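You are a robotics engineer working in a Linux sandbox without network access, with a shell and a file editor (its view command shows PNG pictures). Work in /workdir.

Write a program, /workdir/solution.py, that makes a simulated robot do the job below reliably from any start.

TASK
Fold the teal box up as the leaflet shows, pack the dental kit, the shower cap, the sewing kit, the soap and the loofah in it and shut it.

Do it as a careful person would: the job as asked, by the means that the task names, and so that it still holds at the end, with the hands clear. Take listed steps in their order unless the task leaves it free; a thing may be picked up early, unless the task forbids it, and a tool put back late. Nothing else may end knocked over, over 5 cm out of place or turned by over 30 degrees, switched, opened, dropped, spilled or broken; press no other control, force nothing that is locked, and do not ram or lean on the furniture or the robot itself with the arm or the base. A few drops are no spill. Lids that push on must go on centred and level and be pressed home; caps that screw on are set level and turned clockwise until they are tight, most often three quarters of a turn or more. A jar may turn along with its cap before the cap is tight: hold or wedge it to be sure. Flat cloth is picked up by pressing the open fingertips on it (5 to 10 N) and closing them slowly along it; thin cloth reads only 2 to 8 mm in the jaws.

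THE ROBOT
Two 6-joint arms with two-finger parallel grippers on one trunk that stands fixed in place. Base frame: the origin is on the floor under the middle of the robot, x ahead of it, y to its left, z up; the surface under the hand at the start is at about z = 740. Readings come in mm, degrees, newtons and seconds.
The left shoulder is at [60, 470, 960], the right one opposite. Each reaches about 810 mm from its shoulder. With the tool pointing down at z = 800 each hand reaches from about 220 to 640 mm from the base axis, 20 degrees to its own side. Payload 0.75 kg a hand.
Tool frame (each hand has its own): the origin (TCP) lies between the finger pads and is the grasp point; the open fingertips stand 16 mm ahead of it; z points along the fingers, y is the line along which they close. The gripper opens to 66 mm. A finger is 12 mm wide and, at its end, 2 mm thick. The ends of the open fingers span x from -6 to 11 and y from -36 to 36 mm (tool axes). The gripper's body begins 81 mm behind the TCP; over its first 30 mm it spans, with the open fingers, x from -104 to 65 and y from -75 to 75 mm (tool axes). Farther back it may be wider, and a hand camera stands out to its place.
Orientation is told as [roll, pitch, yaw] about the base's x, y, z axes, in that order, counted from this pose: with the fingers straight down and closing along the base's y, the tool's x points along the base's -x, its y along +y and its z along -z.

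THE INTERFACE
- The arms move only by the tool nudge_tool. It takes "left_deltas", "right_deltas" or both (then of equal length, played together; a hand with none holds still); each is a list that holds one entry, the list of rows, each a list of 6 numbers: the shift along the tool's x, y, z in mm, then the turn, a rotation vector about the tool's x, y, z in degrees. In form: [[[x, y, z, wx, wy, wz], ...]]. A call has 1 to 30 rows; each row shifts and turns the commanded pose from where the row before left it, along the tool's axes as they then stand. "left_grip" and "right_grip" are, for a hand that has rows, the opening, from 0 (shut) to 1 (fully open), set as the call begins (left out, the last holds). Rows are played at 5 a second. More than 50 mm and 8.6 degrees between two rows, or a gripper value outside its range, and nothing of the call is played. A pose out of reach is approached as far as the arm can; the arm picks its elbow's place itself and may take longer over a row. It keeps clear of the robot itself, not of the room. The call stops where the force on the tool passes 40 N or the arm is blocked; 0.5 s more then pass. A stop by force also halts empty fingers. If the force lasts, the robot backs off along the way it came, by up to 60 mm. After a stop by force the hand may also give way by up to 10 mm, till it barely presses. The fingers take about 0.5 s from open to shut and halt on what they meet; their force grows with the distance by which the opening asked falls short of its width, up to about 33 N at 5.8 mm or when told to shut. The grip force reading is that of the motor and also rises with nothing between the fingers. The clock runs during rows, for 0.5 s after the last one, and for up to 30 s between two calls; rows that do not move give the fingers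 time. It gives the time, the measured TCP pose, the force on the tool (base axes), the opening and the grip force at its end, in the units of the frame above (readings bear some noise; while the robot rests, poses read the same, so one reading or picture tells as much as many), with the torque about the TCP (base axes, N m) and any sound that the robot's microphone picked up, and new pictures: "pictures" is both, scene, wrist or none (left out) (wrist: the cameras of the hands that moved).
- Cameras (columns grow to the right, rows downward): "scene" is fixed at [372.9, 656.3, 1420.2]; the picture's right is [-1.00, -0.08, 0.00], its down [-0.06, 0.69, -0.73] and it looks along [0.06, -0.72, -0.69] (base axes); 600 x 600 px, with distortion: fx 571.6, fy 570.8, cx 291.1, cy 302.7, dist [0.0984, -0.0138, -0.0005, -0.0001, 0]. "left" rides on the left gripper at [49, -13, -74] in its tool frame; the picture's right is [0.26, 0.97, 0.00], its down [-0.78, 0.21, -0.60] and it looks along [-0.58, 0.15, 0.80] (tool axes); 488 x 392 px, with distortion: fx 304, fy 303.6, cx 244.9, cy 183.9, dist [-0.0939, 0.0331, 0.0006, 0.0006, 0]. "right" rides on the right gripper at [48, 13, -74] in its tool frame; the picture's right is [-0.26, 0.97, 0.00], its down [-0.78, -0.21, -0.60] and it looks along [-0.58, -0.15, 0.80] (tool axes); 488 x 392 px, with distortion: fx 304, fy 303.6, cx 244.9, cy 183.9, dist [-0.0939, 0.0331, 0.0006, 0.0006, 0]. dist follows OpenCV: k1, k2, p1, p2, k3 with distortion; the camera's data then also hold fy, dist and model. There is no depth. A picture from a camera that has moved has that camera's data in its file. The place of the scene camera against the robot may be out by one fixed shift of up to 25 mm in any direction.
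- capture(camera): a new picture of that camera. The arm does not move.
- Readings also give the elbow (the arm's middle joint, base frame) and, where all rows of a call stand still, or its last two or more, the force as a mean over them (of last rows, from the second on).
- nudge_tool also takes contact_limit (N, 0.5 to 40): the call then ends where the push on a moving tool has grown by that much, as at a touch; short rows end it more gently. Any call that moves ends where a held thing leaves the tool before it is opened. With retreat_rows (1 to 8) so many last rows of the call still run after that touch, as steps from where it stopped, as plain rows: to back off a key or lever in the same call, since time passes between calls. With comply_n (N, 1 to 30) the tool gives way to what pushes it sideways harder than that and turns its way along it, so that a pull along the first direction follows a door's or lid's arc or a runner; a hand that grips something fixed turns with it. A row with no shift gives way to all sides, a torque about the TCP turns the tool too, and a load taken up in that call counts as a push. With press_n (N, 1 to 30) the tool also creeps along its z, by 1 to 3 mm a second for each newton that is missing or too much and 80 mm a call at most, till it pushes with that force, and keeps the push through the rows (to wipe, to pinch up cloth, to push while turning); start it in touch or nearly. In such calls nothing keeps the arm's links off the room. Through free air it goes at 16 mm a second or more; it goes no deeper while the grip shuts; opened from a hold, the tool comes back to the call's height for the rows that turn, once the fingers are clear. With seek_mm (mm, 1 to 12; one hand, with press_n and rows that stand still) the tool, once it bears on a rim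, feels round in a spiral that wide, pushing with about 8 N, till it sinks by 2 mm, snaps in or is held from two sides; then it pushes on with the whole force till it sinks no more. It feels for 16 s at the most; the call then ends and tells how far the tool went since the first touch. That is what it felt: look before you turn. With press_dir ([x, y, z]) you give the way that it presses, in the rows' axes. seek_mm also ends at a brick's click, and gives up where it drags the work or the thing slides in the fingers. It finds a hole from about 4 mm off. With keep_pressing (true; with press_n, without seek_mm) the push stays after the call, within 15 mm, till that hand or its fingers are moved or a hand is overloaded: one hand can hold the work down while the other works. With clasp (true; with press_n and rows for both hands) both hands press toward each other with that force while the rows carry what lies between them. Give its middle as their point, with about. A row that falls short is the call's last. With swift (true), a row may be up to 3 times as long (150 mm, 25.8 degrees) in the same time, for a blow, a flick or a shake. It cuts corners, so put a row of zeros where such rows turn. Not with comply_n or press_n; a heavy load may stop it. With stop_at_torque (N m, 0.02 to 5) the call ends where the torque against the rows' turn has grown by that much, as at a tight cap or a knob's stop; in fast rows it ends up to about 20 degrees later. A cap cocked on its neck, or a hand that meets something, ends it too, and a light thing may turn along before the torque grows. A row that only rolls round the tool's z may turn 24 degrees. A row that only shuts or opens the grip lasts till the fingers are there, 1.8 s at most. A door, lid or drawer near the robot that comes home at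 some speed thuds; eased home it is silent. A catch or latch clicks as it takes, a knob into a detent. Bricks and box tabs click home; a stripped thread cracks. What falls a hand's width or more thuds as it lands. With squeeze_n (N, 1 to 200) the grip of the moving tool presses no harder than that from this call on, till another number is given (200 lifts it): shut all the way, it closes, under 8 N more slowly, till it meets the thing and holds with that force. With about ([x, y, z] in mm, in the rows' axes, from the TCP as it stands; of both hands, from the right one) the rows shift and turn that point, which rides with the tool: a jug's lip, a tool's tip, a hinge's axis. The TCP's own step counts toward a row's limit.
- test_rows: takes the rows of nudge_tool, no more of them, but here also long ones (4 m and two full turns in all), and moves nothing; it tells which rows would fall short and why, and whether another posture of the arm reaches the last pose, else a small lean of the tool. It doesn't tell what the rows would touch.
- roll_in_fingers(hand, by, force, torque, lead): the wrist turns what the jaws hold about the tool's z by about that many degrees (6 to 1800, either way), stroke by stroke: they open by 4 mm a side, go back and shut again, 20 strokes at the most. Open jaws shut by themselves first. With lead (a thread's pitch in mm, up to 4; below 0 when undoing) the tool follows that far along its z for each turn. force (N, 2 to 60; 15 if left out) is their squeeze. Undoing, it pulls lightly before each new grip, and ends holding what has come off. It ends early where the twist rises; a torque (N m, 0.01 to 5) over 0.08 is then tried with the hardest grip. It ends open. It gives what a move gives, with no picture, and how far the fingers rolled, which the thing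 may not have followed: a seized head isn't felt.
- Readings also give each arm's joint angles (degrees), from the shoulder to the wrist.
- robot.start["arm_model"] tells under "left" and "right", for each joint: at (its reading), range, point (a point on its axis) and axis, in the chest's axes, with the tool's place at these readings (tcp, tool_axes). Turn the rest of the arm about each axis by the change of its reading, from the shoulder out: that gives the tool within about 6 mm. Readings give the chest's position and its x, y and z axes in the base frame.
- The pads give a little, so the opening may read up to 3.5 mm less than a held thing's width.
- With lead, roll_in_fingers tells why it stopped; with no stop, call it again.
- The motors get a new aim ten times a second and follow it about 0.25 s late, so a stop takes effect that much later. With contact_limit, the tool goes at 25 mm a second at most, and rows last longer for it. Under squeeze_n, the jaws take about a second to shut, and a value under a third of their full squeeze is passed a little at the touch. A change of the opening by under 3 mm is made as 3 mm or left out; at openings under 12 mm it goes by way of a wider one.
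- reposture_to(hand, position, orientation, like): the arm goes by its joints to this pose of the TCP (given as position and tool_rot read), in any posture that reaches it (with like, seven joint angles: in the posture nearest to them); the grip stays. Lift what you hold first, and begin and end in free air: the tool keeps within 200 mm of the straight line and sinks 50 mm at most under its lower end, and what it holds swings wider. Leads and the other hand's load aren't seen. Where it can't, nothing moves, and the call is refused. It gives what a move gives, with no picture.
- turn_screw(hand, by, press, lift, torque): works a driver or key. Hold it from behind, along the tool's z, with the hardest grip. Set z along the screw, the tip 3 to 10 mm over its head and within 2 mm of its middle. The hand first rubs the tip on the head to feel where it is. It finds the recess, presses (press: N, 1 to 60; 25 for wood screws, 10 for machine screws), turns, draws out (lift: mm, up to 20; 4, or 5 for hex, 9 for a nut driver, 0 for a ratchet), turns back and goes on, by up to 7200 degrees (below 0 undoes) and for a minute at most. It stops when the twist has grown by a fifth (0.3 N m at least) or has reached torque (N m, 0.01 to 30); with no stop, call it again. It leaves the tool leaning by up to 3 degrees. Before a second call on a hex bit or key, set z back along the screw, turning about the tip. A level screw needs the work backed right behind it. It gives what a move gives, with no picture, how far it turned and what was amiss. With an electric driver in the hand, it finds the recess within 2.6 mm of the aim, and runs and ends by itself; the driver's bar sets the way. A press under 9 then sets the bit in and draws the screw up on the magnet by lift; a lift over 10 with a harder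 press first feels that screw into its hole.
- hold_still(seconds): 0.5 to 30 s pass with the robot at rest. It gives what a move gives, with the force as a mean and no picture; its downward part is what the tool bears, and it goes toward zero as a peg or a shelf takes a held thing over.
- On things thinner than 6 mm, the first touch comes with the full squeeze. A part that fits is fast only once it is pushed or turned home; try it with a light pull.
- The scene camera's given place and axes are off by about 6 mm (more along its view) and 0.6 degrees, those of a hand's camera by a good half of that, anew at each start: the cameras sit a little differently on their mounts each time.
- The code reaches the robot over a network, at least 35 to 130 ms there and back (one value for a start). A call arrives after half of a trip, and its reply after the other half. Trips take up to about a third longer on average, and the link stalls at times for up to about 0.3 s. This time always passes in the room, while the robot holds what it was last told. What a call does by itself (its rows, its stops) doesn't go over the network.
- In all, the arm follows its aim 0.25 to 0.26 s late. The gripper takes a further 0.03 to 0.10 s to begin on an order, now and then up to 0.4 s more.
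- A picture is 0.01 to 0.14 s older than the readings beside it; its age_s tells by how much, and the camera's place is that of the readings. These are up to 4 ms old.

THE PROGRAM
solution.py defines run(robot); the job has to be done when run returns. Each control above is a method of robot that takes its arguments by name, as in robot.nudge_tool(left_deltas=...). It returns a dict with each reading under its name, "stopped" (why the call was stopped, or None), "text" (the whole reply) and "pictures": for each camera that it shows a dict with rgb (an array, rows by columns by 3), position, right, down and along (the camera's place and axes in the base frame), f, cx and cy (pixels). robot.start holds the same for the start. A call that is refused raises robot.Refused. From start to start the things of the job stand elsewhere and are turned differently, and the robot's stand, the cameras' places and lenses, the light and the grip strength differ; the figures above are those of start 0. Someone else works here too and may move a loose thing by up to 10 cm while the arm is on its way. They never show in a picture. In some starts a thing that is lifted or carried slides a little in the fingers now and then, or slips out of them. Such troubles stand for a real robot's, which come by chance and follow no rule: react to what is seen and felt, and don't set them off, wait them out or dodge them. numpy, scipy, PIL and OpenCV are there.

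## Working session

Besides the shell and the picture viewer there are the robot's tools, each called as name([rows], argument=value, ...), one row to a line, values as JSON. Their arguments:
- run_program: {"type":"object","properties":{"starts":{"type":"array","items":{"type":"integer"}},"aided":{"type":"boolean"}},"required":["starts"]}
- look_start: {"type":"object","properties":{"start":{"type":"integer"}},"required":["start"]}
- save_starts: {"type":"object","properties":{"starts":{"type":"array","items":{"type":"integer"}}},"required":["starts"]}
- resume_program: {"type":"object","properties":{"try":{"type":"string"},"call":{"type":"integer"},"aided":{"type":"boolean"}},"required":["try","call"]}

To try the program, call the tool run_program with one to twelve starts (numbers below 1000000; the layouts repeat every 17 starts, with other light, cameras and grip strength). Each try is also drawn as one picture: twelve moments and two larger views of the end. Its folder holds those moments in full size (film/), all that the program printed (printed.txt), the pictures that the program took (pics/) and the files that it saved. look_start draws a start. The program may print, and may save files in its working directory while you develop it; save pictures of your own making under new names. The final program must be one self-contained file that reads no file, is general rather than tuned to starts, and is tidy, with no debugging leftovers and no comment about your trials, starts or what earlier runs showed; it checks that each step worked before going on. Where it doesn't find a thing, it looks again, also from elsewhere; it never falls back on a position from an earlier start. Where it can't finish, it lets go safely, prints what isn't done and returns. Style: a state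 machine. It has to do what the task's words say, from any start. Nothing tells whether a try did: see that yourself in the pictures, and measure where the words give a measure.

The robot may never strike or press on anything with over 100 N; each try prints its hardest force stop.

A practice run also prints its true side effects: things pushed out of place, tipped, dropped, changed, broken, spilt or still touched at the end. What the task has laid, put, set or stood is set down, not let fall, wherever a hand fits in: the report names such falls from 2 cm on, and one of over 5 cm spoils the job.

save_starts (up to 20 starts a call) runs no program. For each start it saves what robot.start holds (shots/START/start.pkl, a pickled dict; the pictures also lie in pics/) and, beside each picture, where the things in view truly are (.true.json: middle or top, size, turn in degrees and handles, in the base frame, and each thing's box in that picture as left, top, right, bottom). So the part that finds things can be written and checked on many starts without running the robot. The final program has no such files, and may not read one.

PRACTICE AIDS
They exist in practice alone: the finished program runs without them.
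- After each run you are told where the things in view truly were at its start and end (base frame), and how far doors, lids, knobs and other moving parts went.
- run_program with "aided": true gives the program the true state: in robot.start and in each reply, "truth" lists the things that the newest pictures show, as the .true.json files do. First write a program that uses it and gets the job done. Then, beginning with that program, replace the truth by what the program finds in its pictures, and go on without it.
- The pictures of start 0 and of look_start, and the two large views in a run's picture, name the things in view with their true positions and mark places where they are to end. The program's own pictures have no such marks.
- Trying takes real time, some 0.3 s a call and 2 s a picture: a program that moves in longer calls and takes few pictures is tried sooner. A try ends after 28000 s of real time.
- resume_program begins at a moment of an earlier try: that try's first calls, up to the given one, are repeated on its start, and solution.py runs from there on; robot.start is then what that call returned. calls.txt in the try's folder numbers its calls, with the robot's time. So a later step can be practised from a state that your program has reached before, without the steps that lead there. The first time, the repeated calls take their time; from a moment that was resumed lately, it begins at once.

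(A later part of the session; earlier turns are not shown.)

```bash
cd /workdir && sed -n 301,700p src/p8_job.py
```

```text
    def shift_board(self, distances, headings, helps=bool):
        """Pushes the board to the first place that helps and from which it can be pushed home; tells whether there was one."""
        def moved(distance, heading, turn=0):
            return self.imagine(self.box, self.board + [distance * cosd(heading), distance * sind(heading), 0, turn, 0])

        self.attempt('moving the board')
        self.look_at_board(self.board[:2])
        for doubt, distance, heading in itertools.product((1, .3), distances, headings):
            then = moved(distance, heading)
            if (self.room.inside(then.board[:3]) > 70 and self.push_toward(then.board, BOX.blocks(self.box), 20, [0]) and helps(then)
                    and all(moved(distance + 15 * doubt, heading, turn * doubt).push_toward(self.board_home, [], 0, SWERVES[:7]) for turn in (-10, 10))):
                awkward = [name for name in self.unpacked() if self.within_reach(name) < ENOUGH]
                self.push_board(then.board, 20)
                self.board_waits |= {name for name in awkward if self.within_reach(name) > ENOUGH + 3}
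                return True
        return False

    def push_toward(self, goal, blocks, clearance, swerves):
        """The straightest push that takes the board toward a state and keeps it clear of the blocks, if there is any."""
        x, y = goal[:2] - self.board[:2]
        rim = BOARD.rim_points(BOARD.frames(self.board))
        for swerve in swerves:
            heading, distance = atand(y, x) + swerve, np.hypot(x, y) * cosd(swerve)
            if gap((rim + [distance * cosd(heading), distance * sind(heading), 0], 0), self.room.fixtures + blocks) > clearance:
                push = self.room.shove(BOARD, self.board, heading, distance, goal[3] - self.board[3], self.item_blocks() + blocks)
                if push:
                    return push

    def push_board(self, goal, tolerance):
        """Pushes the board as near to a state as it can be brought; gives the distance that is left."""
        for _ in range(4):
            push = norm(goal[:2] - self.board[:2]) > tolerance and self.push_toward(goal, BOX.blocks(self.box), -1, SWERVES[:19])
            if not push:
                break
            self.slide_along(*push, 3, 3)
            self.look_at_board(goal[:2])
        return norm(goal[:2] - self.board[:2])

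    def fold(self):
        """Makes the planned fold, with the other hand holding the box down."""
        step, plan, hands = self.step, self.plan, self.hands
        self.attempt('getting to ' + step.name, 3 * TRIES)
        worker, holder = plan.hand, OTHER[plan.hand]
        goals = {worker: stand(self.box) @ poses_of(plan.stroke)[0]}
        if step.press:
            goals[holder] = stand(self.box) @ shift(z=30) @ plan.hold
        self.approach(goals, {worker: plan.stroke.moves[0].grip, holder: 0}, stand(self.box) @ poses_of(plan.stroke))
        if not self.check_box(hands.capture(*goals, 'scene')):
            return self.review
        self.attempt('the fold ' + step.name)
        if step.press:
            self.hold_down(holder, stand(self.box) @ plan.hold, step.press, step.tolerance)
        close = self.sight.fit(BOX, hands.capture(worker), self.box, BOX.modes(x=2, y=2, yaw=.6) + self.bends(self.box), (10, 6, 4, 3))[0]
        place, after = stand(close if offset(close, self.box) < 5 else self.box), step.after
        try:
            reached = self.perform(worker, plan.stroke, place, step.press)
            if reached:
                after = BOX.state(after, **{step.name: at_rest(reached)})
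        except Failed as trouble:
            print(step.name + ':', trouble)
            self.withdraw(worker)
            after = step.before
        if step.press:
            self.let_go(holder)
        self.box = np.r_[self.box[:4], after[4:]]
        self.look_at_box(plan.stroke.frame[:3, 3], [step.after, step.before] + step.failures)
        if step.achieved(self.box, self.tries['the fold ' + step.name] > 2) and (step.name != 'tabs' or hands.clicks or self.tries['the fold tabs'] > 2):
            self.done.add(step.name)
            if step.name == 'tabs':
                self.box = BOX.state(self.box, **dict.fromkeys(TRAY, 90))
        elif step.name == 'tabs':
            self.done.discard('inner')
        return self.choose

    def pack(self):
        """Takes an item to the box, or to a place from which that can be done."""
        name = self.next_item()
        if not name:
            inside = {name for name in self.unpacked() if in_box(self.items[name], self.box, 12)}
            if inside:
                self.done |= inside
                return self.choose
            return self.set_out if max(map(self.within_reach, self.unpacked())) > -np.inf else self.dislodge
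        self.attempt('packing the ' + name, 10)
        self.seek(name)
        way = self.find_transfer(name)
        if way and self.pick(name, way):
            self.put(name, way)
            self.seek(name)
            if in_box(self.items[name], self.box, 4):
                self.done.add(name)
        return self.choose

    def dislodge(self):
        """Pushes an item so that it, or one beside it, can be taken more easily."""
        self.attempt('pushing an item')
        rating = max(map(self.within_reach, self.unpacked()))
        for distance, name, swerve, side in itertools.product((35, 60, 85), self.unpacked(), (0, -20, 20), range(0, 360, 90)):
            shape, state = self.items[name]
            heading, blocks = state[3] + side + swerve, self.blocks(name)
            way = state + np.linspace(5, distance, 6)[:, None] * [cosd(heading), sind(heading), 0, 0, 0]
            swept = np.concatenate([apply(stand(s), outline_points(shape)) for s in way])
            then = copy.copy(self)
            then.items = {**self.items, name: Item(shape, way[-1])}
            push = (self.floor_at(way[-1, :3], name) == state[2] and self.room.inside(swept).min() > 10 and gap((swept, 0), blocks) > 0
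                    and self.room.shove(shape, state, heading, distance, 0, blocks, 8))
            if push and max(map(then.within_reach, self.unpacked())) > rating + 3:
                self.slide_along(*push, 0, 0)
                self.items = then.items
                self.seek(name)
                return self.choose
        return self.fetch_board if self.board_waits is None else self.put_board_back

    def inspect(self):
        """Looks whether all items are still in the box before it is shut."""
        views = self.tour(self.box[:3], self.blocks(), {}, steep=True) + self.hands.capture('scene')
        self.watch_box(views)
        astray = {name for name in ITEMS if self.watch_item(name, views, 120) and not in_box(self.items[name], self.box, 12)}
        self.done = self.done - astray if astray else self.done | {'inspection'}
        return self.choose

    def next_item(self):
        """The long item if it can be packed; else, of those that need no new grip, the one with the fewest slots to choose from."""
        ways = {}
        for name in self.unpacked():
            way = self.find_transfer(name)
            if way and is_long(ITEMS[name]):
                return name
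            if way:
                ways[name] = (not way.direct, self.ease(name, stand(self.box)[None])[0])
        return min(ways, key=ways.get, default=None)

    def within_reach(self, name):
        """The rating of the best grip on an item."""
        shape, state = self.items[name]
        return picks(self.room, shape, self.item_blocks(name), stand(state)).max()

    def ease(self, name, places):
        spots = self.stopovers(name)
        return slot_share(self.room, self.items[name], self.item_blocks(name), spots[spots[:, 2, 3] > TABLE + 7][::3],
                          BOX.state(unplaced(self.box), tilt=0), places)

    def find_transfer(self, name):
        item, others = self.items[name], self.item_blocks(name)
        goals = berths(item, self.box, others, any(is_long(ITEMS[other]) for other in self.unpacked() if other != name))
        if self.piling or not len(goals[0]):
            goals = map(np.concatenate, zip(goals, piles(item, self.box, others)))
        return transfer(self.room, item, BOX.blocks(self.box, ['base']) + others, *goals, self.stopovers(name))

    def pick(self, name, way):
        """Lifts an item; tells whether it was still where it had been seen."""
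        hands, hand, arm = self.hands, way.hand, self.hands.arm[way.hand]
        shape, state = self.items[name]
        wide = min(OPEN, way.width + PICK_PLAY)
        self.approach({hand: shift(z=60) @ stand(state) @ way.grip}, {hand: wide}, (way.goal @ way.grip)[None])
        if not self.watch_item(name, hands.capture(hand), 120) or norm((self.items[name].state - state)[[0, 1, 3]]) > 10:
            self.tries['doubting the ' + name] += 1
            if self.tries['doubting the ' + name] % 2:
                return False
            self.items[name] = Item(shape, state)
        pose = stand(self.items[name].state) @ way.grip
        hands.go(hand, shift(z=28) @ pose, mm=9)
        arm.trim()
        hands.go(hand, pose, mm=8)
        if arm.error()[2] > 6:
            raise Failed('a finger stands on the ' + name)
        hands.stay(hand, 6, grip=0, squeeze_n=ITEM_SQUEEZE)
        if not -13 < arm.width - way.width < 5:
            raise Failed('the ' + name + ' is not between the jaws')
        arm.opening = way.width
        points = apply(inv(way.grip), outline_points(shape)[::2])
        hands.cargo[hand] = np.c_[points, np.full(len(points), 10)]
        hands.go(hand, shift(z=45) @ pose, mm=12)
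        return True

    def put(self, name, way):
        """Carries the held item to its goal or, failing that, back to where it was, and sets it down."""
        hands, hand = self.hands, way.hand
        shape, state = self.items[name]
        for goal in (way.goal, way.goal, stand(state)):
            pose = goal @ way.grip
            with contextlib.suppress(Blocked):
                if any(hands.cross({hand: shift(z=70) @ pose}, self.blocks(name), {}, wanted) for wanted in LEEWAYS):
                    if goal is not way.goal or not way.direct or self.check_box(hands.capture(hand, 'scene')):
                        break
            if not hands.laden(hand):
                break
        else:
            raise Failed('no free way for the ' + name)
        if not hands.laden(hand):
            self.items[name] = Item(shape, np.r_[hands.arm[hand].pose()[:2, 3], TABLE, state[3:]])
            raise Failed('the ' + name + ' has slipped out')
        self.items[name] = Item(shape, np.r_[goal[:3, 3], atand(goal[1, 0], goal[0, 0]), 0])
        hands.go(hand, shift(z=28) @ pose, mm=9)
        hands.arm[hand].trim()
        hands.go(hand, shift(z=-1) @ pose, mm=6)
        hands.stay(hand, 3, grip=way.width + PUT_PLAY)
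        hands.cargo[hand] = np.zeros((0, 4))
        hands.go(hand, shift(z=20) @ pose, shift(z=75) @ pose, mm=15)

    def seek(self, name):
        """Looks for an item where it was last, then from other places and ever farther round."""
        been = {}
        for radius in (120, 200, 400, 600):
            last = self.items[name].state[:3]
            boxed = BOX.bears(self.box, last)
            views = self.tour(last if radius < 300 else (last + self.box[:3]) / 2, self.blocks(), been, steep=boxed) + self.hands.capture('scene')
            if boxed:
                self.watch_box(views)
            elif not self.check_box(views):
                self.look_at_box()
            if self.watch_item(name, views, radius):
                return self.refresh_room()
        raise Hopeless('the ' + name + ' is not to be seen')

    def stopovers(self, name):
        """Free places for an item on the table and on the board."""
        outline = outline_points(self.items[name].shape)
        table = places_of(grid(range(240, 600, 35), range(-400, 500, 35), range(0, 180, 30)))
        table = table[(gap((apply(table, outline), 0), self.blocks(name) + [DECK]) > 25) & (self.room.inside(apply(table, outline)).min(1) > 5)]
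        board = places_of(grid(range(-60, 61, 20), range(-90, 91, 30), range(0, 180, 30)))
        board = stand(self.board) @ shift(z=BOARD.thick - TABLE) @ board[(abs(apply(board, outline)[..., :2]) < BOARD.size[:2] / 2 + 8).all((1, 2))]
        return np.r_[table, board[gap((apply(board, outline), 0), self.item_blocks(name) + BOX.blocks(self.box)) > 12]]

    def finish(self):
        self.hands.travel({h: self.hands.rest(h, self.blocks()) for h in HANDS}, self.blocks())
        print('The box is folded, packed and shut.')

    def recover(self, trouble):
        """Gets the hands clear after a failure, and looks again."""
        print('Trouble:', trouble)
        self.tries['recovering'] += 1
        for hand in sorted(HANDS, key=lambda h: -self.hands.arm[h].pose()[2, 3]):
            self.withdraw(hand)
        if isinstance(trouble, Hopeless) or self.tries['recovering'] > 30:
            left = [name for name in sum(STAGES, []) + list(ITEMS) + ['shut'] if name not in self.done]
            print('Not done:', ', '.join(left + ['putting the board back'] * (self.board_waits is not None)))
            return None
        return self.review if self.room else self.survey

    def review(self):
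        self.look_at_box()
        if self.board_waits is not None:
            self.look_at_board(self.board[:2])
        return self.choose

    # -------------------------------------------------------------- handiwork

    def approach(self, goals, grips, work):
        """Takes hands to their goals; a hand without one gets out of the way of the other's work."""
        for hand, other in OTHER.items():
            if other not in goals:
                poses = np.r_[work, [goals[hand]]]
                if apart(arm_balls(hand, poses), arm_balls(other, self.hands.arm[other].aim)).min() < 90:
                    goals = {**goals, other: self.hands.rest(other, self.blocks())}
        self.hands.travel(goals, self.blocks(), {h: grips[h] for h in grips if h in goals})

    def hold_down(self, hand, pose, press, tolerance):
        """Sets the shut fingers down, anew if they land too far to the box's front or back, and presses."""
        hands, arm = self.hands, self.hands.arm[hand]
        hands.go(hand, shift(z=9) @ pose, mm=8)
        arm.trim()
        hands.go(hand, pose, mm=8)
        for _ in range(4):
            if abs(arm.error() @ stand(self.box)[:3, 1]) > tolerance:
                arm.bias[:2] -= .7 * arm.error()[:2]
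                hands.go(hand, shift(z=24) @ pose, pose, mm=8)
        hands.stay(hand, 3, load=(0, 0, -press, *MID))

    def perform(self, hand, stroke, place, press):
        """Plays a stroke while the other hand presses and pushes back; gives the angle that it gauged."""
        hands, other = self.hands, OTHER[hand]
        arm, frame, flip = hands.arm[hand], place @ stroke.frame, rot('z', stroke.flip)
        hold, goal, bias, reached = hands.arm[other].aim, arm.aim, arm.bias.copy(), None
        share, clicks = .45 if slippery(hold) else self.step.share, hands.clicks
        for m in stroke.moves:
            force, point = frame[:3, :3] @ m.force, apply(flip, m.point)
            goals = [frame @ M @ flip for M in m.poses] or [goal]
            goal = goals[-1]
            for _ in range(4):
                if press:
                    press = max(press - max(hands.arm[other].force - 29, 0), 4)
                try:
                    if press and not hands.arm[other].load[2]:
                        hands.go(other, hold, least=2, load=(0, 0, -press, *MID))
                    path = [arm.aim]
                    for M in goals:
                        path += line(path[-1], M, m.mm, 8 if m.mm > 20 else 4, m.rows)
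                    paths, loads = {hand: path[1:]}, {hand: (*force, *point)}
                    if press:
                        paths[other], loads[other] = [hold] * len(paths[hand]), (*-share * force[:2], -press, *MID)
                    if goals:
                        hands.move(paths, loads, {hand: m.grip}, squeeze_n=CARD_SQUEEZE if m.grip == 0 else None)
                    if m.duty != 'click' or hands.clicks > clicks:
                        break
                except Blocked as stop:
                    if 'left the tool' in str(stop) or other + ' hand' in str(stop):
                        goals, press = [goal], press and press - 4 * ('force' in str(stop))
                    elif m.force[2] < -8:
                        goals = []
                    else:
                        raise
            u, _, w = apply(inv(frame) @ arm.pose(), point)
            off = (apply(arm.pose(), point) - apply(goal, point)) @ frame[:3, :3]
            if m.duty == 'feel':
                if abs(off[2]) > 6:
                    raise Failed('the table is not where it should be')
                frame = frame @ shift(z=off[2])
            elif m.duty == 'aim':
                arm.trim()
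                bias = arm.bias.copy()
            elif m.duty == 'edge' and off[0] < -4:
                raise Failed('the finger has missed the edge')
            elif m.duty in ('squeeze', 'sunk') and (off[0] > 12 or hands.arm[other].error()[2] < -8):
                self.tries[SLIPPED] += 1
                raise Failed(SLIPPED)
            elif m.duty == 'squeeze':
                arm.trim()
            elif m.duty == 'sunk' and off[2] > 8:
                raise Failed('the flap stands on the wall')
            elif m.duty == 'stay low':
                arm.bias[2] -= np.clip(off[2] - .5, 0, 5)
            elif m.duty == 'rise':
                arm.bias = bias
            elif m.duty in GRIPPED and not .8 < arm.width < GRIPPED[m.duty]:
                raise Failed('the card is not between the jaws')
            elif m.duty == 'gauge':
                reached = atand(w - 1.5, u) % 360 + 2
            elif m.duty == 'release':
                self.let_go(other)
                press = 0
        return reached

    def let_go(self, hand):
        """Lifts a hand that presses on something."""
        arm = self.hands.arm[hand]
        if apply(arm.aim, MID)[2] < TABLE + WALL_TOP + 15:
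            self.hands.stay(hand, 2, load=NO_LOAD)
            back = shift(z=-45 * (apply(arm.aim, MID)[2] > TABLE + WALL_TOP - 15))
            self.hands.go(hand, shift(z=8) @ arm.aim, shift(z=8) @ arm.aim @ back, shift(z=65) @ arm.aim @ back, mm=20, least=0)

    def withdraw(self, hand):
        """Sets down what a hand holds, opens it a little and lifts it clear, whatever it was doing."""
        arm = self.hands.arm[hand]
        if self.hands.laden(hand):
            height = apply(arm.pose(), self.hands.cargo[hand][:, :3])[:, 2].min() - TABLE - 12
            with contextlib.suppress(Blocked):
                self.hands.go(hand, shift(z=-height) @ arm.pose(), mm=6, contact_limit=20)
        try:
            self.hands.go(hand, arm.pose(), least=3, load=NO_LOAD, grip=min(OPEN, arm.width + 14))
            self.hands.cargo[hand] = np.zeros((0, 4))
            rise = np.clip(TABLE + 130 - arm.aim[2, 3], 20, 110)
            ways = grid((0, -.4, .4), (0, -.4, .4), (1, .6))[:, None] * np.linspace(0, rise, 6)[1:, None]
            paths = shift(*np.moveaxis(ways, -1, 0)) @ arm.aim
            room = self.hands.room(hand, paths, [], self.hands.arm[OTHER[hand]].pose(), 0).min(1)
            self.hands.go(hand, paths[np.argmax(np.minimum(room, 4)), -1], mm=15)
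            self.hands.settle(hand)
        except Blocked as stop:
            print('The', hand, 'hand is held up:', stop)

    def pinch_along(self, hand, path):
        """Pinches a wall of the box at the first pose, takes it along the others and lets go."""
        hands = self.hands
        self.approach({hand: path[0] @ shift(z=-55)}, {hand: 36}, path)
        if not self.check_box(hands.capture(hand, 'scene')):
            raise Failed('the box has moved')
        hands.go(hand, path[0], mm=12)
        hands.stay(hand, 3, grip=0, squeeze_n=CARD_SQUEEZE)
        if not .8 < hands.arm[hand].width < 12:
            raise Failed('the wall is not between the jaws')
        hands.go(hand, *shift(z=2) @ path[1:], path[-1], mm=20, deg=5)
        hands.stay(hand, 2, grip=30)
        hands.go(hand, path[-1] @ shift(z=-60))

    def slide_along(self, hand, path, press, push):
        """Sets the shut fingers down at the first pose, and takes them along the others with these forces."""
        hands, arm = self.hands, self.hands.arm[hand]
        way = (path[-1] - path[0])[:3, 3] / norm((path[-1] - path[0])[:3, 3])
        self.approach({hand: shift(z=55) @ path[0]}, {hand: 0}, path)
        hands.go(hand, shift(z=30) @ path[0], mm=9)
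        arm.trim()
        hands.go(hand, path[0], mm=7)
        hands.stay(hand, 3, load=(0, 0, -press, *MID))
        if arm.error()[2] > 5:
            raise Failed('the fingers stand on something')
        for _ in range(3):
            ahead = path[np.argmin(norm(path[:-1, :3, 3] - arm.aim[:3, 3])) + 1:]
            with contextlib.suppress(Blocked):
                hands.go(hand, ahead[0], mm=6, load=(*push * way[:2], -press, *MID))
                hands.go(hand, *ahead, mm=10)
                break
        arm.bias = np.zeros(3)
        hands.go(hand, arm.pose(), least=3, load=(0, 0, -press, *MID))
        self.let_go(hand)


def run(robot):
    Job(robot).run()
```

```bash
cd /workdir && cat dream.py bg.sh devjob.py dev_solution.py jl.py t1.py
```

```text
"""The state machine on a kinematic robot with ideal perception and ideal folds."""
import os, sys, time, pickle, traceback
import prog
from prog import *
from fake import Fake
from world import BOX as BX, BOARD as BD, LEAF, desk
np.set_printoptions(precision=0, suppress=True, linewidth=200)
LAY = pickle.load(open('layouts.pkl', 'rb'))
Arm.setpoint = lambda s, M, load: fk(s.name, ik(s.name, M) - s.offsets)
Hands.capture = lambda s, *c: (setattr(s.robot, 'pics', s.robot.pics + len(c)), [])[1]
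Sight.fit = lambda s, shape, views, state, *a: (state, 0, 999)
Sight.follow = lambda s, shape, views, state, *a: (state.copy(), 0, 999)
Sight.agreement = lambda s, shape, views, states: np.zeros(len(states))
class Robot(Fake):
    pics = 0
    def nudge_tool(s, **k):
        r = super().nudge_tool(**k)
        for h in HANDS:
            if k.get(h + '_grip') == 0:
                s.w[h] = 2.5
                if k.get('squeeze_n') == ITEM_SQUEEZE:
                    it = min(s.job.items.values(), key=lambda i: norm(i.state[:3] - s.job.hands.arm[h].aim[:3, 3]))
                    s.w[h] = it.shape.size[int(abs(stand(it.state)[:3, 1] @ s.cmd[h][:3, 1]) > .7)] - 2
            s.low = min(getattr(s, 'low', 99), reach(h, s.cmd[h], 0))
            if reach(h, s.cmd[h], 0) < 8: s.job.say('LOW%.0f' % reach(h, s.cmd[h], 0))
        s.clicks = 1
        return dict(s.reply(), text='click')
class Dream(Job):
    def survey(s):
        rng = np.random.default_rng(s.n); s.offs = {h: rng.uniform(-1, 1, 6) * [1.4, .3, .4, 2.7, 3.3, 3.5] * (s.n > 16) for h in HANDS}
        for h in HANDS: s.hands.arm[h].offsets = s.offs[h]; s.hands.arm[h].aim = s.hands.arm[h].pose()
        n = s.n % 17; s.box = BOX.state(x=BX[n][0], y=BX[n][1], yaw=BX[n][2]); s.board = BOARD.state(x=BD[n][0], y=BD[n][1], yaw=BD[n][2])
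        for name, shape in ITEMS.items():
            t = LAY[n][1].get(name)
            if t: s.items[name] = Item(shape, shape.state(x=t['centre'][0], y=t['centre'][1], z=748, yaw=t['yaw']))
            else: s.done.add(name); s.say('NO ' + name)
        s.room = Room(desk(n), np.array([*LEAF[n][:2], TABLE, LEAF[n][2]]), s.offs); s.refresh_room(); s.board_home = s.board.copy()
        return s.choose
    def choose(s):
        if set(sum(STAGES, [])) <= s.done and not getattr(s, 'kept', 0):
            s.kept = 1; st = s.state; s.state = s.step = s.plan = None; pickle.dump(s, open('/workdir/dreams/%d.pkl' % s.n, 'wb')); s.state = st
        return super().choose()
    def say(s, t): s.log.append(t)
    def push_board(s, goal, tol): s.say('board%s' % (goal[:2] - s.board[:2])); r = super().push_board(goal, tol); s.say('left%.0f' % r); return r
    def slide_along(s, hand, path, press, push):
        super().slide_along(hand, path, press, push); s.say('%s:%s%.0f' % ('drag' if press > 5 else 'push', hand[0], np.degrees(np.arccos(-path[0][2, 2]))))
        if press < 5:
            d = path[-1][:2, 3] - path[0][:2, 3]; d *= 1 - 12 / norm(d); s.board[:2] += d
            for it in s.items.values(): it.state[:2] += d * (it.state[2] > 747)
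    def move_box(s):
        r = super().move_box(); s.say('->%s' % s.box[[0, 1, 3, 4]]); return r
    def set_out(s):
        r = super().set_out(); s.say('=>%s' % s.box[[0, 1, 3]]); return r
    def fold(s):
        s.say('%s:%s%.0f' % (''.join(w[0] for w in s.step.name.split('_')), s.plan.hand[0].upper(), s.plan.margin)); return super().fold()
    def put(s, n, way):
        super().put(n, way); s.say(n[:2] + ':' + way.hand[0] + '%.0f' % np.degrees(np.arccos(-way.grip[2, 2] * .99999)) + ('' if in_box(s.items[n], s.box, 4) else '~'))
    def pinch_along(s, hand, path): s.say(hand[0] + '>'); super().pinch_along(hand, path)
    def recover(s, t): s.say('TROUBLE(%s)' % t); return super().recover(t)
if __name__ == '__main__':
    import io, contextlib
    for n in map(int, sys.argv[1:]):
        r = Robot(n % 17); t = time.time(); j = Dream(r); r.job = j; j.n = n
        if os.environ.get('PACK'): j = pickle.load(open('/workdir/dreams/%d.pkl' % n, 'rb')); r = j.hands.robot; j.state = j.choose
        j.log = []
        try:
            with contextlib.redirect_stdout(io.StringIO()): j.run()
        except Exception: traceback.print_exc()
        print(n, ' '.join(j.log).replace('. ', ' ').replace('.]', ']').replace('  ', ' '), '| DONE' if 'shut' in j.done else '| FAIL', 'sim %.0f calls %d pics %d cpu %.0f low %.0f' % (r.t, r.calls // 2, r.pics, time.time() - t, r.low), flush=True)
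#!/bin/bash
# bg.sh layouts... : dream in the background (2 at a time) from a frozen copy; results in /workdir/dream.txt
mkdir -p /tmp/dr && cp /workdir/{prog,dream,fake,world}.py /workdir/layouts.pkl /tmp/dr/ && cd /tmp/dr || exit 1
export OMP_NUM_THREADS=1 OPENBLAS_NUM_THREADS=1
echo "$@" | tr ' ' '\n' | nohup nice -n 19 xargs -P ${P:-2} -n 1 python3 dream.py > /workdir/dream.txt 2>&1 &
[ -n "$WAIT" ] && wait && cat /workdir/dream.txt
"""Development wrapper round the job: logs truth against estimates, saves and resumes."""
import sys, time, pickle, json, os, traceback
import prog, rec
from prog import *
CFG = json.load(open('/workdir/cfg.json'))
NAMES = {'front': 'front wall', 'top': 'wall top', 'inner': 'inner wall', 'back': 'back wall', 'right': 'right side', 'left': 'left side'}
def short(n): return ''.join(w[0] for w in n.split('_')) if '_' in n else n[:2] if n != 'left' and n != 'right' else n[0].upper()
def tname(n, truth):
    k = NAMES.get(n, n.replace('_', ' '))
    return k if k in truth else next((t for t in truth if t.endswith(k.split()[-1]) and t.startswith(k.split()[0]) or t == 'lid ' + k), k)
class Stop(Exception): pass
class Dev(Job):
    def __init__(s, r):
        s.r = r; s.troubles = 0
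        if r.start.get('time', 1) > 0:
            d = min((pickle.load(open('/workdir/runs/%s.pkl' % f, 'rb')) for f in CFG['resume']), key=lambda d: sum(norm(np.subtract(t['centre'], d['truth'].get(n, t)['centre'])) for n, t in r.now.items() if 'centre' in t)); r.calls = d.pop('calls'); r.truth = d.pop('truth'); s.__dict__.update(d)
            s.hands.robot = r; s.state = getattr(s, CFG.get('state', 'choose')); s.tries = Counter()
            s.items = {n: Item(ITEMS[n], st) for n, st in s.items.items()}
            exec(CFG.get('patch', ''))
        else: super().__init__(r)
        move = s.hands.move
        def logged(paths, loads={}, grips={}, **o):
            try: return move(paths, loads, grips, **o)
            except Blocked as b: print('      STOP', b); raise
            finally: s.show(paths)
        s.hands.move = logged
    def angles(s, now=True):
        T = s.r.now if now else s.r.truth
        return ' '.join('%s=%.0f' % (short(n), T[tname(n, T)]['now']) for n in BOX.names[1:] if abs(T.get(tname(n, T), {}).get('now', 0)) > 1.5)
    def show(s, paths):
        F = stand(s.box) if s.box is not None else np.eye(4); out = []
        if getattr(s, 'frame', None) is not None: F = F @ s.frame
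        for h in paths:
            a = s.hands.arm[h]; R = s.hands.readings
            out.append('%s%s e%s F%s g%.0f' % (h[0].upper(), np.round(apply(inv(F) @ a.pose(), MID)).astype(int), np.round(a.error() @ F[:3, :3]).astype(int), np.round(np.array(R[h + '_wrist_force']) @ F[:3, :3]).astype(int), a.width))
        b = s.r.now.get('teal box'); heard = [l for l in s.hands.readings['text'].split('\n') if 'heard' in l]
        print('     ', s.r.calls, ' '.join(' '.join(out).split()).replace('[ ', '['), b and '%d,%d,%d/%d/%d' % (*b['centre'], b['yaw'], b['tilt']), s.angles(), *heard)
    def watch_box(s, views, rivals=()):
        s.r.seen.append((s.r.calls, len(views), s.box.copy(), list(rivals), 'look')); old = s.box; super().watch_box(views, rivals); d = norm((s.box - old)[[0, 1, 3]] * [1, 1, 3]); b = s.r.truth.get('teal box'); T = s.r.truth
        if b: print('   see', s.r.calls, 'box', s.box[[0, 1, 3, 4]], 'err', s.box[:2] - b['centre'][:2], '%.1f' % wrap(s.box[3] - b['yaw']), 'tilt', b['tilt'], 'moved %.0f' % d,
                    ' '.join('%s=%.0f/%.0f' % (short(n), s.box[BOX.index(n)], t) for n in BOX.names[1:] for t in [T.get(tname(n, T), {}).get('now', 0)] if max(abs(t), abs(s.box[BOX.index(n)])) > 2.5))
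        return d
    def check_box(s, views):
        s.r.seen.append((s.r.calls, len(views), s.box.copy(), [], 'check')); ok = super().check_box(views)
        if not ok: print('the box seems moved')
        return ok
    def watch_item(s, name, views, radius):
        ok = super().watch_item(name, views, radius); t = s.r.truth.get(name); st = s.items[name].state
        print('   see', s.r.calls, name, ok, st[:4], t and ('err', st[:2] - t['centre'][:2], round((st[3] - t['yaw'] + 90) % 180 - 90, 1), t['centre'][2], t['tilt']))
        return ok
    def look_at_board(s, expected):
        super().look_at_board(expected); t = s.r.truth.get('sundries board')
        print('   see', s.r.calls, 'board', s.board[:4], t and ('err', s.board[:2] - t['centre'][:2], round((s.board[3] - t['yaw'] + 90) % 180 - 90, 1)))
    def perform(s, hand, stroke, place, press):
        s.frame = stroke.frame
        try: return super().perform(hand, stroke, place, press)
        finally: s.frame = None
    def save(s):
        d = {k: v for k, v in s.__dict__.items() if k not in ('r', 'state', 'step', 'plan', 'troubles')}
        h = s.hands; keep = h.robot, h.__dict__.pop('move'), h.views, h.readings; h.robot, h.views, h.readings = None, [], dict(h.readings, pictures={})
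        d.update(calls=s.r.calls, truth=s.r.truth, items={n: i.state for n, i in s.items.items()})
        pickle.dump(d, open('job%d.pkl' % s.r.calls, 'wb')); h.robot, h.move, h.views, h.readings = keep
    def run(s):
        t0 = time.time()
        while s.state:
            n = s.state.__name__
            if n in ('choose', 'pack'): s.save()
            if n not in ('choose', 'prepare'):
                p = s.plan if n == 'fold' else None
                print('==', s.r.calls, 't%.0f' % s.hands.readings['time'], 'real%.0f' % (time.time() - t0), n, *((s.step.name, p.hand, 'margin %.0f' % p.margin) if p else ()))
            if set(CFG.get('until', ['never'])) <= s.done or time.time() - t0 > CFG.get('real', 1e9): break
            try: s.state = s.state()
            except Failed as trouble:
                s.troubles += 1; s.state = s.recover(trouble)
            if s.troubles > CFG.get('troubles', 99) or max(v for k, v in [*s.tries.items(), ('fold', 0)] if 'fold' in k) > CFG.get('folds', 99): break
        print('== end', s.r.calls, 't%.0f' % s.hands.readings['time'], 'real%.0f' % (time.time() - t0), sorted(s.done))
def run(robot):
    r = rec.Rec(robot); out = sys.stdout; sys.stdout = open('out.txt', 'w', buffering=1)
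    try: Dev(r).run()
    except Exception: traceback.print_exc(file=sys.stdout)
    finally: r.dump(); sys.stdout = out
import os, sys
os.environ['OMP_NUM_THREADS'] = os.environ['OPENBLAS_NUM_THREADS'] = '1'
sys.path.insert(0, '/workdir')
from devjob import run
"""load a saved job for offline planning"""
from ov import *
import top
def job(d, c, before=True):
    j = Job.__new__(Job); j.__dict__.update(job_near(d, c, before)); j.items = {k: Item(ITEMS[k], s) for k, s in j.items.items()}; j.choose(); return j
from jl import *
ims=[]
for d,c in (('082_start44',814),('082_start50',602),('082_start46',75),('082_start50',511)):
    j=job(d,c); ims.append(top.draw(j,scale=.45))
    if c>100:
      for n in j.unpacked():
        item=j.items[n]; others=j.item_blocks(n); blocks=BOX.blocks(j.box,['base'])+others
        g,w,cs=item_grips(item.shape)
        p0=picks(j.room,item.shape,others,stand(item.state))[...,0]; p=picks(j.room,item.shape,blocks,stand(item.state))[...,0]
        B,bc=berths(item,j.box,others,False); S=j.stopovers(n)
        put=ratings(j.room,item.shape,blocks,B,PUT_PLAY); there=ratings(j.room,item.shape,blocks,S,PICK_PLAY)
        print(d,n,'pick nobox',np.isfinite(p0).sum(1),'pick',np.isfinite(p).sum(1),'berths',len(B),'put grips',np.isfinite(put).any(-1).sum(1),'stopovers',len(S),np.isfinite(there).any(1).sum(1), 'reachable stop', (np.isfinite(there)&np.isfinite(p)[...,None]).any((0,1)).sum(), 'onward', (np.isfinite(there)&np.isfinite(put).any(-1)[...,None]).any((0,1)).sum())
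cv2.imwrite('v/a.png',np.vstack([np.hstack(ims[:2]),np.hstack(ims[2:])]))
```

```bash
cd /workdir && cat src/p3_vision.py && cat ed.py flow.sh && sed -i 's/j.choose(); return j/j.piling = False; j.choose(); return j/' jl.py && time python3 t1.py
```

```text
# ------------------------------------------------------------------ seeing

def hulls(mask):
    """The mask with each patch filled out to its convex hull, over lettering."""
    filled = np.zeros(mask.shape, np.uint8)
    joined = cv2.morphologyEx(np.uint8(mask), cv2.MORPH_CLOSE, np.ones((5, 5)))
    for patch in cv2.findContours(joined, cv2.RETR_EXTERNAL, cv2.CHAIN_APPROX_SIMPLE)[0]:
        cv2.fillConvexPoly(filled, cv2.convexHull(patch), 1)
    return filled > 0


def grown(seeds, mask):
    """The seeds with those patches of the mask that consist of them to a good part."""
    _, labels = cv2.connectedComponents(np.uint8(seeds | mask), connectivity=4)
    share = np.bincount(labels.ravel(), seeds.ravel()) / np.maximum(np.bincount(labels.ravel()), 1)
    return seeds | (share > .12)[labels]


class View:
    """A picture freed of its lens's distortion."""

    def __init__(self, camera, picture, arm=None):
        self.camera = camera
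        self.K = np.array([[picture['f'], 0, picture['cx']], [0, picture.get('fy', picture['f']), picture['cy']], [0, 0, 1.]])
        rgb = cv2.undistort(np.ascontiguousarray(picture['rgb']), self.K, np.array(picture.get('dist', np.zeros(5)), float))
        self.rgb = cv2.GaussianBlur(rgb.astype(np.float32), (0, 0), .7)
        self.given = rigid(picture['position'], np.column_stack([picture[k] for k in ('right', 'down', 'along')]))
        if arm:
            self.q, self.mount = arm.q, inv(arm.reported) @ self.given
        self.maps = {}

    def pose(self, errors):
        """Where the camera truly is, given the errors of its mount (6) and of its arm's joints (6)."""
        if self.camera == 'scene':
            return self.given @ twist(errors)
        return fk(self.camera, self.q + errors[6:]) @ self.mount @ twist(errors)

    def project(self, pose, points):
        p = (points - pose[:3, 3]) @ (pose[:3, :3] @ self.K.T)
        return p[..., :2] / np.maximum(p[..., 2:], 1e-3)

    def painted(self, paint):
        """How strongly each pixel shows the paint, and its verdict: 1 this paint, -1 another, about 0 if it cannot be told."""
        if paint not in self.maps:
            hue, saturation, value = cv2.split(cv2.cvtColor(self.rgb, cv2.COLOR_RGB2HSV))
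            warm = self.rgb[..., 0] - self.rgb[..., 2]
            coloured = saturation * value > .25 * value + 5
            if paint is None:
                strength, mine = -value, (value < 110) & (warm > .22 * value + 2)
            else:
                strength = self.rgb @ np.float32(cosd(paint.hue - np.array([0, 120, 240])) * 2 / 3)
                mine = (abs(wrap(hue - paint.hue)) < paint.slack) & (saturation * value > paint.saturation * value + 4)
            other = (value > 110) | (warm > .2 * value + 2) | coloured
            if paint and paint.glossy:
                mine = grown(mine, (abs(wrap(hue - paint.hue)) < paint.slack) & (saturation > paint.saturation * np.interp(value, (170, 220), (1, .4))))
                other = np.where(other & (value < 230), 1, .2) * ~hulls(mine)
            self.maps[paint] = strength, np.where(mine, 1, -1. * other).astype(np.float32)
        return self.maps[paint]

    def warmth(self):
        """How yellow each pixel is; not a number on things that are dark or cold in colour."""
        warmth = np.log((self.rgb[..., 0] + 5) / (self.rgb[..., 2] + 5))
        return np.where((self.rgb.max(-1) > 70) & (warmth > 0), warmth, np.nan)

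    def edges(self, paint, pose, points, out, search):
        """The paint's borders near these silhouette points: which have one, where it is, and its normal (shorter from close by)."""
        strength, verdict = self.painted(paint)
        at = self.project(pose, points)
        normal = self.project(pose, points + .1 * out) - at
        coarse = np.clip(300 / norm(points - pose[:3, 3]), 1, 3)[:, None]
        normal *= coarse / (norm(normal)[:, None] + 1e-9)
        steps = np.arange(-search - 3, search + 3.1, .5)
        n = np.flatnonzero(((at > 0) & (at < verdict.shape[::-1])).all(1))
        x, y = np.moveaxis(at[n, None] + steps[:, None] * normal[n, None], -1, 0)
        s, v = map_coordinates(strength, [y, x], order=1), map_coordinates(verdict, [y, x], order=0)
        fall = s[:, 4:-8] - s[:, 8:-4]
        good = (v[:, :-12] > 0) & (v[:, 12:] < 0) & (fall > 6)
        good[:, 1:-1] &= (fall[:, 1:-1] >= fall[:, :-2]) & (fall[:, 1:-1] >= fall[:, 2:])
        good[:, [0, -1]] = False
        k = np.where(good, fall / (1 + abs(steps[6:-6]) / search), 0).argmax(1)
        found = np.flatnonzero(k)
        n, k = n[found], k[found]
        a, b, c = (fall[found, k + i] for i in (-1, 0, 1))
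        offset = steps[k + 6] + .25 * (a - c) / (a - 2 * b + c - 1e-6)
        return n, at[n] + offset[:, None] * normal[n], normal[n] / coarse[n] ** 2


class Sight:
    """Finds things in views, and the errors of the cameras' places along with them."""
    MOUNT, JOINTS, STAND = [4, 4, 7, .4, .4, .4], [1.5, .5, .5, 2, 2, 2], [15, 15, 15, .7, .7, .7]
    PRIOR = {'left': np.r_[MOUNT, JOINTS], 'right': np.r_[MOUNT, JOINTS], 'scene': np.array(STAND)}

    def __init__(self):
        self.errors = {camera: 0. * prior for camera, prior in self.PRIOR.items()}
        self.screen = None

    def pose(self, view):
        return view.pose(self.errors[view.camera])

    def unscreened(self, shape, eye, points):
        """Which of these points of an item are not hidden by the box, whose frames are the screen."""
        if shape not in ITEMS.values():
            return np.ones(len(points), bool)
        return ~BOX.covers(self.screen, eye, points - eye, .995)

    def match(self, judge, views, samples, state, radius, turn, step):
        """Tries places around a state; samples(state, eye) gives points where judge(view) should be high, and where low."""
        best = None
        for step in (step, step / 3):
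            size = max(norm(np.concatenate(samples(state, self.pose(views[0])[:3, 3]))[:, :2] - state[:2]).mean(), step)
            turns = np.linspace(-turn, turn, 2 * int(np.ceil(np.radians(turn) * size / step)) + 1)
            shifts = np.c_[grid(*[np.arange(-(radius // step), radius // step + 1) * step] * 2, [0])]
            score = np.zeros((len(turns), len(shifts)), np.float32)
            for view in views:
                pose = self.pose(view)
                blur = .4 * step * view.K[0, 0] / max(norm(state[:3] - pose[:3, 3]), 250)
                verdict = cv2.GaussianBlur(judge(view), (0, 0), blur)
                P = pose[:3, :3] @ view.K.T
                moved = np.float32((shifts + state[:3] - pose[:3, 3]) @ P)
                for sign, points in zip((1, -1), samples(state, pose[:3, 3])):
                    points = points[::1 + len(points) // 60] - state[:3]
                    for i, turned in enumerate(np.float32(apply(rot('z', turns), points) @ P)):
                        x, y, z = (moved[:, None, k] + turned[:, k] for k in range(3))
                        z = np.maximum(z, 1e-3)
                        score[i] += sign * cv2.remap(verdict, x / z, y / z, cv2.INTER_NEAREST).mean(1)
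            i, j = np.unravel_index(score.argmax(), score.shape)
            state, best = state.copy(), score[i, j]
            state[:2] += shifts[j, :2]
            state[3] += turns[i]
            radius, turn = step, min(turn, np.degrees(step / size))
        return state, best

    def find(self, shape, views, state, radius, turn, step):
        """The rough place of a shape within this radius and turn of a state, and how well it matches."""
        def samples(s, eye):
            frames = shape.frames(s)
            n, out = shape.silhouette(frames, eye)
            points = shape.rim_points(frames)[n]
            return points - .8 * step * out, points + .8 * step * out
        return self.match(lambda view: view.painted(shape.paint)[1], views, samples, state, radius, turn, step)

    def find_leaflet(self, views, state, radius, turn):
        face = [apply(LEAFLET_FACE, np.c_[p, np.zeros(len(p))]) for p in (LEAFLET_INK, LEAFLET_PAPER)]
        return self.match(lambda view: view.painted(LEAFLET_PAINT)[1], views, lambda s, eye: [apply(stand(s), p) for p in face], state, radius, turn, 9)

    def find_desk(self, views, state, things):
        """The table's middle and its heading away from the robot; things are the outlines of what lies on it."""
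        def covered(view):
            mask = np.zeros(view.rgb.shape[:2], np.uint8)
            for points in things:
                cv2.fillConvexPoly(mask, cv2.convexHull(np.int32(np.clip(view.project(self.pose(view), points), -9999, 9999))), 1)
            return mask

        def beside(view):
            return view.warmth()[cv2.dilate(covered(view), np.ones((61, 61))) > covered(view)]

        def judge(view):
            """High on the table, and low on walls and floor, which are yellower."""
            table = np.nanmedian(np.concatenate([beside(v) for v in views if v.camera == view.camera]))
            return np.float32(np.where(covered(view), .1, np.nan_to_num(np.clip(table + .15 - view.warmth(), -.25, .15))))

        def rim(half):
            return np.c_[np.r_[grid((-1, 1), np.linspace(-.95, .95, 15)), grid(np.linspace(-.95, .95, 14), (-1, 1))] * half, np.zeros(58)]

        for radius, turn, step in ((200, 35, 24), (12, 1, 6)):
            state = self.match(judge, views, lambda s, eye: [apply(stand(s), rim(DESK + d)) for d in (-step - 8, step + 8)], state, radius, turn, step)[0]
        return state

    def fit(self, shape, views, state, modes, searches, calibrate=False):
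        """Fits a shape's silhouettes to the pictures, changing its state along the given modes.

        Gives the state, the share of each mode's uncertainty that remains, and the number of rim points that agree.
        """
        cameras = list(self.errors) if calibrate else []
        z = np.concatenate([np.zeros(len(modes))] + [self.errors[c] / self.PRIOR[c] for c in cameras])
        cuts = np.cumsum([len(modes)] + [len(self.errors[c]) for c in cameras])

        def model(z):
            parts = np.split(z, cuts)
            errors = {**self.errors, **{c: e * self.PRIOR[c] for c, e in zip(cameras, parts[1:])}}
            frames = shape.frames(state + parts[0] @ modes)
            return frames, shape.rim_points(frames), [view.pose(errors[view.camera]) for view in views], errors

        def misses(z):
            _, points, poses, _ = model(z)
            return np.concatenate([((view.project(pose, points[n]) - at) * normal).sum(1)
                                   for view, pose, (n, at, normal) in zip(views, poses, seen)])

        for search in searches:
            frames, points, poses, _ = model(z)
            seen = []
            for view, pose in zip(views, poses):
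                n, out = shape.silhouette(frames, pose[:3, 3])
                shown = self.unscreened(shape, pose[:3, 3], points[n] + 2 * out)
                found, at, normal = view.edges(shape.paint, pose, points[n[shown]], out[shown], search)
                seen.append((n[shown][found], at, normal))
            r = misses(z)
            J = np.column_stack([(misses(z + dz) - r) / .01 for dz in .01 * np.eye(len(z))])
            step = 0 * z
            for _ in range(6):
                weight = .3 / (1 + ((r + J @ step) / max(search / 4, .7)) ** 2) / max(search / 4, 1)
                H = J.T @ (weight[:, None] * J) + np.eye(len(z))
                step = -np.linalg.solve(H, J.T @ (weight * r) + z)
            z = z + step
        self.errors = model(z)[3]
        return state + z[:len(modes)] @ modes, np.sqrt(np.diag(inv(H)))[:len(modes)], int((abs(r + J @ step) < 1.5).sum())

    def follow(self, shape, views, state, radius, turn, bends=[]):
        """Where a shape is now: near its last place, unless it fits clearly better elsewhere within the radius."""
        step = min(14, shape.outlines[0].max() / 3)
        fits = [self.fit(shape, views, guess, shape.modes(x=8, y=8, yaw=4) + bends, (24, 16, 10, 6, 4, 3))
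                for guess in (state, self.find(shape, views, state, radius, turn, step)[0])]
        near, far = self.agreement(shape, views, [f[0] for f in fits])
        return fits[int(far > near + max(.03 * abs(near), 2))]

    def agreement(self, shape, views, states):
        """For each state, the pixels of the shape's paint that it covers, less those of other colours."""
        scores = np.zeros(len(states))
        for view in views:
            pose, verdict = self.pose(view), view.painted(shape.paint)[1][2::6, 2::6]
            y, x = np.nonzero(verdict)
            rays = np.c_[6 * x + 2, 6 * y + 2, np.ones(len(x))] @ (pose[:3, :3] @ inv(view.K)).T
            level = pose[:3, 3] + rays * (states[0][2] + shape.thick - pose[2, 3]) / np.minimum(rays[:, 2:], -.01)
            weight = np.clip((pose[2, 3] - TABLE - 50) / 220, .2, 1) ** 2 * self.unscreened(shape, pose[:3, 3], level)
            scores += [weight * verdict[y, x] @ shape.covers(shape.frames(s), pose[:3, 3], rays) for s in states]
        return scores
import glob
def path(f): return glob.glob('/workdir/src/%s_*.py' % f)[0] if len(f) == 2 else '/workdir/' + f
def sub(f, *pairs):
    f = path(f); s = open(f).read()
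    for a, b in zip(pairs[::2], pairs[1::2]):
        assert s.count(a) == 1, (f, s.count(a), a[:70])
        s = s.replace(a, b)
    open(f, 'w').write(s)
def block(f, start, end, new):
    f = path(f); s = open(f).read(); assert s.count(start) == 1, (f, s.count(start), start)
    i = s.index(start); j = s.index(end, i + 1) if end else len(s)
    open(f, 'w').write(s[:i] + new + s[j:])
#!/bin/bash
# flow.sh NNN : one paragraph for each start of a run
for d in /workdir/runs/$1*; do echo "## $(basename $d)"; grep -v -E '^      [0-9]|^   see|^      STOP' $d/out.txt | sed -E 's/^== ([0-9]+) t[0-9]+ real[0-9]+ (fold )?/\1:/; s/ (left|right) margin /(\1 /; s/\((l|r)[a-z]+ ([0-9]+)/(\1\2)/; s/ \(the readings are.*//; s/; the commanded pose.*//; s/the force on the tool passed its limit at/F/; s/right_/r/g; s/left_/l/g; s/front_ear/fe/g; s/back_ear/be/g; s/move_box/mv/; s/^Not done.*/GAVE UP/' | cut -c1-160 | tr '\n' ' '; echo; done
082_start44 shower cap pick nobox [0 0] pick [0 0] berths 110 put grips [56 24] stopovers 654 [539 168] reachable stop 0 onward 607
082_start44 soap pick nobox [0 0] pick [0 0] berths 110 put grips [56 26] stopovers 625 [525 135] reachable stop 0 onward 585
082_start50 dental kit pick nobox [4 0] pick [4 0] berths 27 put grips [17  0] stopovers 274 [170 101] reachable stop 48 onward 102
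082_start50 dental kit pick nobox [4 0] pick [4 0] berths 28 put grips [18  2] stopovers 164 [117   5] reachable stop 21 onward 92
082_start50 shower cap pick nobox [4 4] pick [4 4] berths 600 put grips [56 68] stopovers 343 [224  45] reachable stop 53 onward 249
082_start50 sewing kit pick nobox [0 6] pick [0 6] berths 600 put grips [56 68] stopovers 348 [200  57] reachable stop 20 onward 253
082_start50 soap pick nobox [ 6 20] pick [ 2 20] berths 600 put grips [56 68] stopovers 342 [228  50] reachable stop 112 onward 248
082_start50 loofah pick nobox [ 0 24] pick [ 0 24] berths 620 put grips [56 68] stopovers 345 [211  53] reachable stop 53 onward 253
real	0m19.413s
user	0m19.290s
sys	0m0.176s
```

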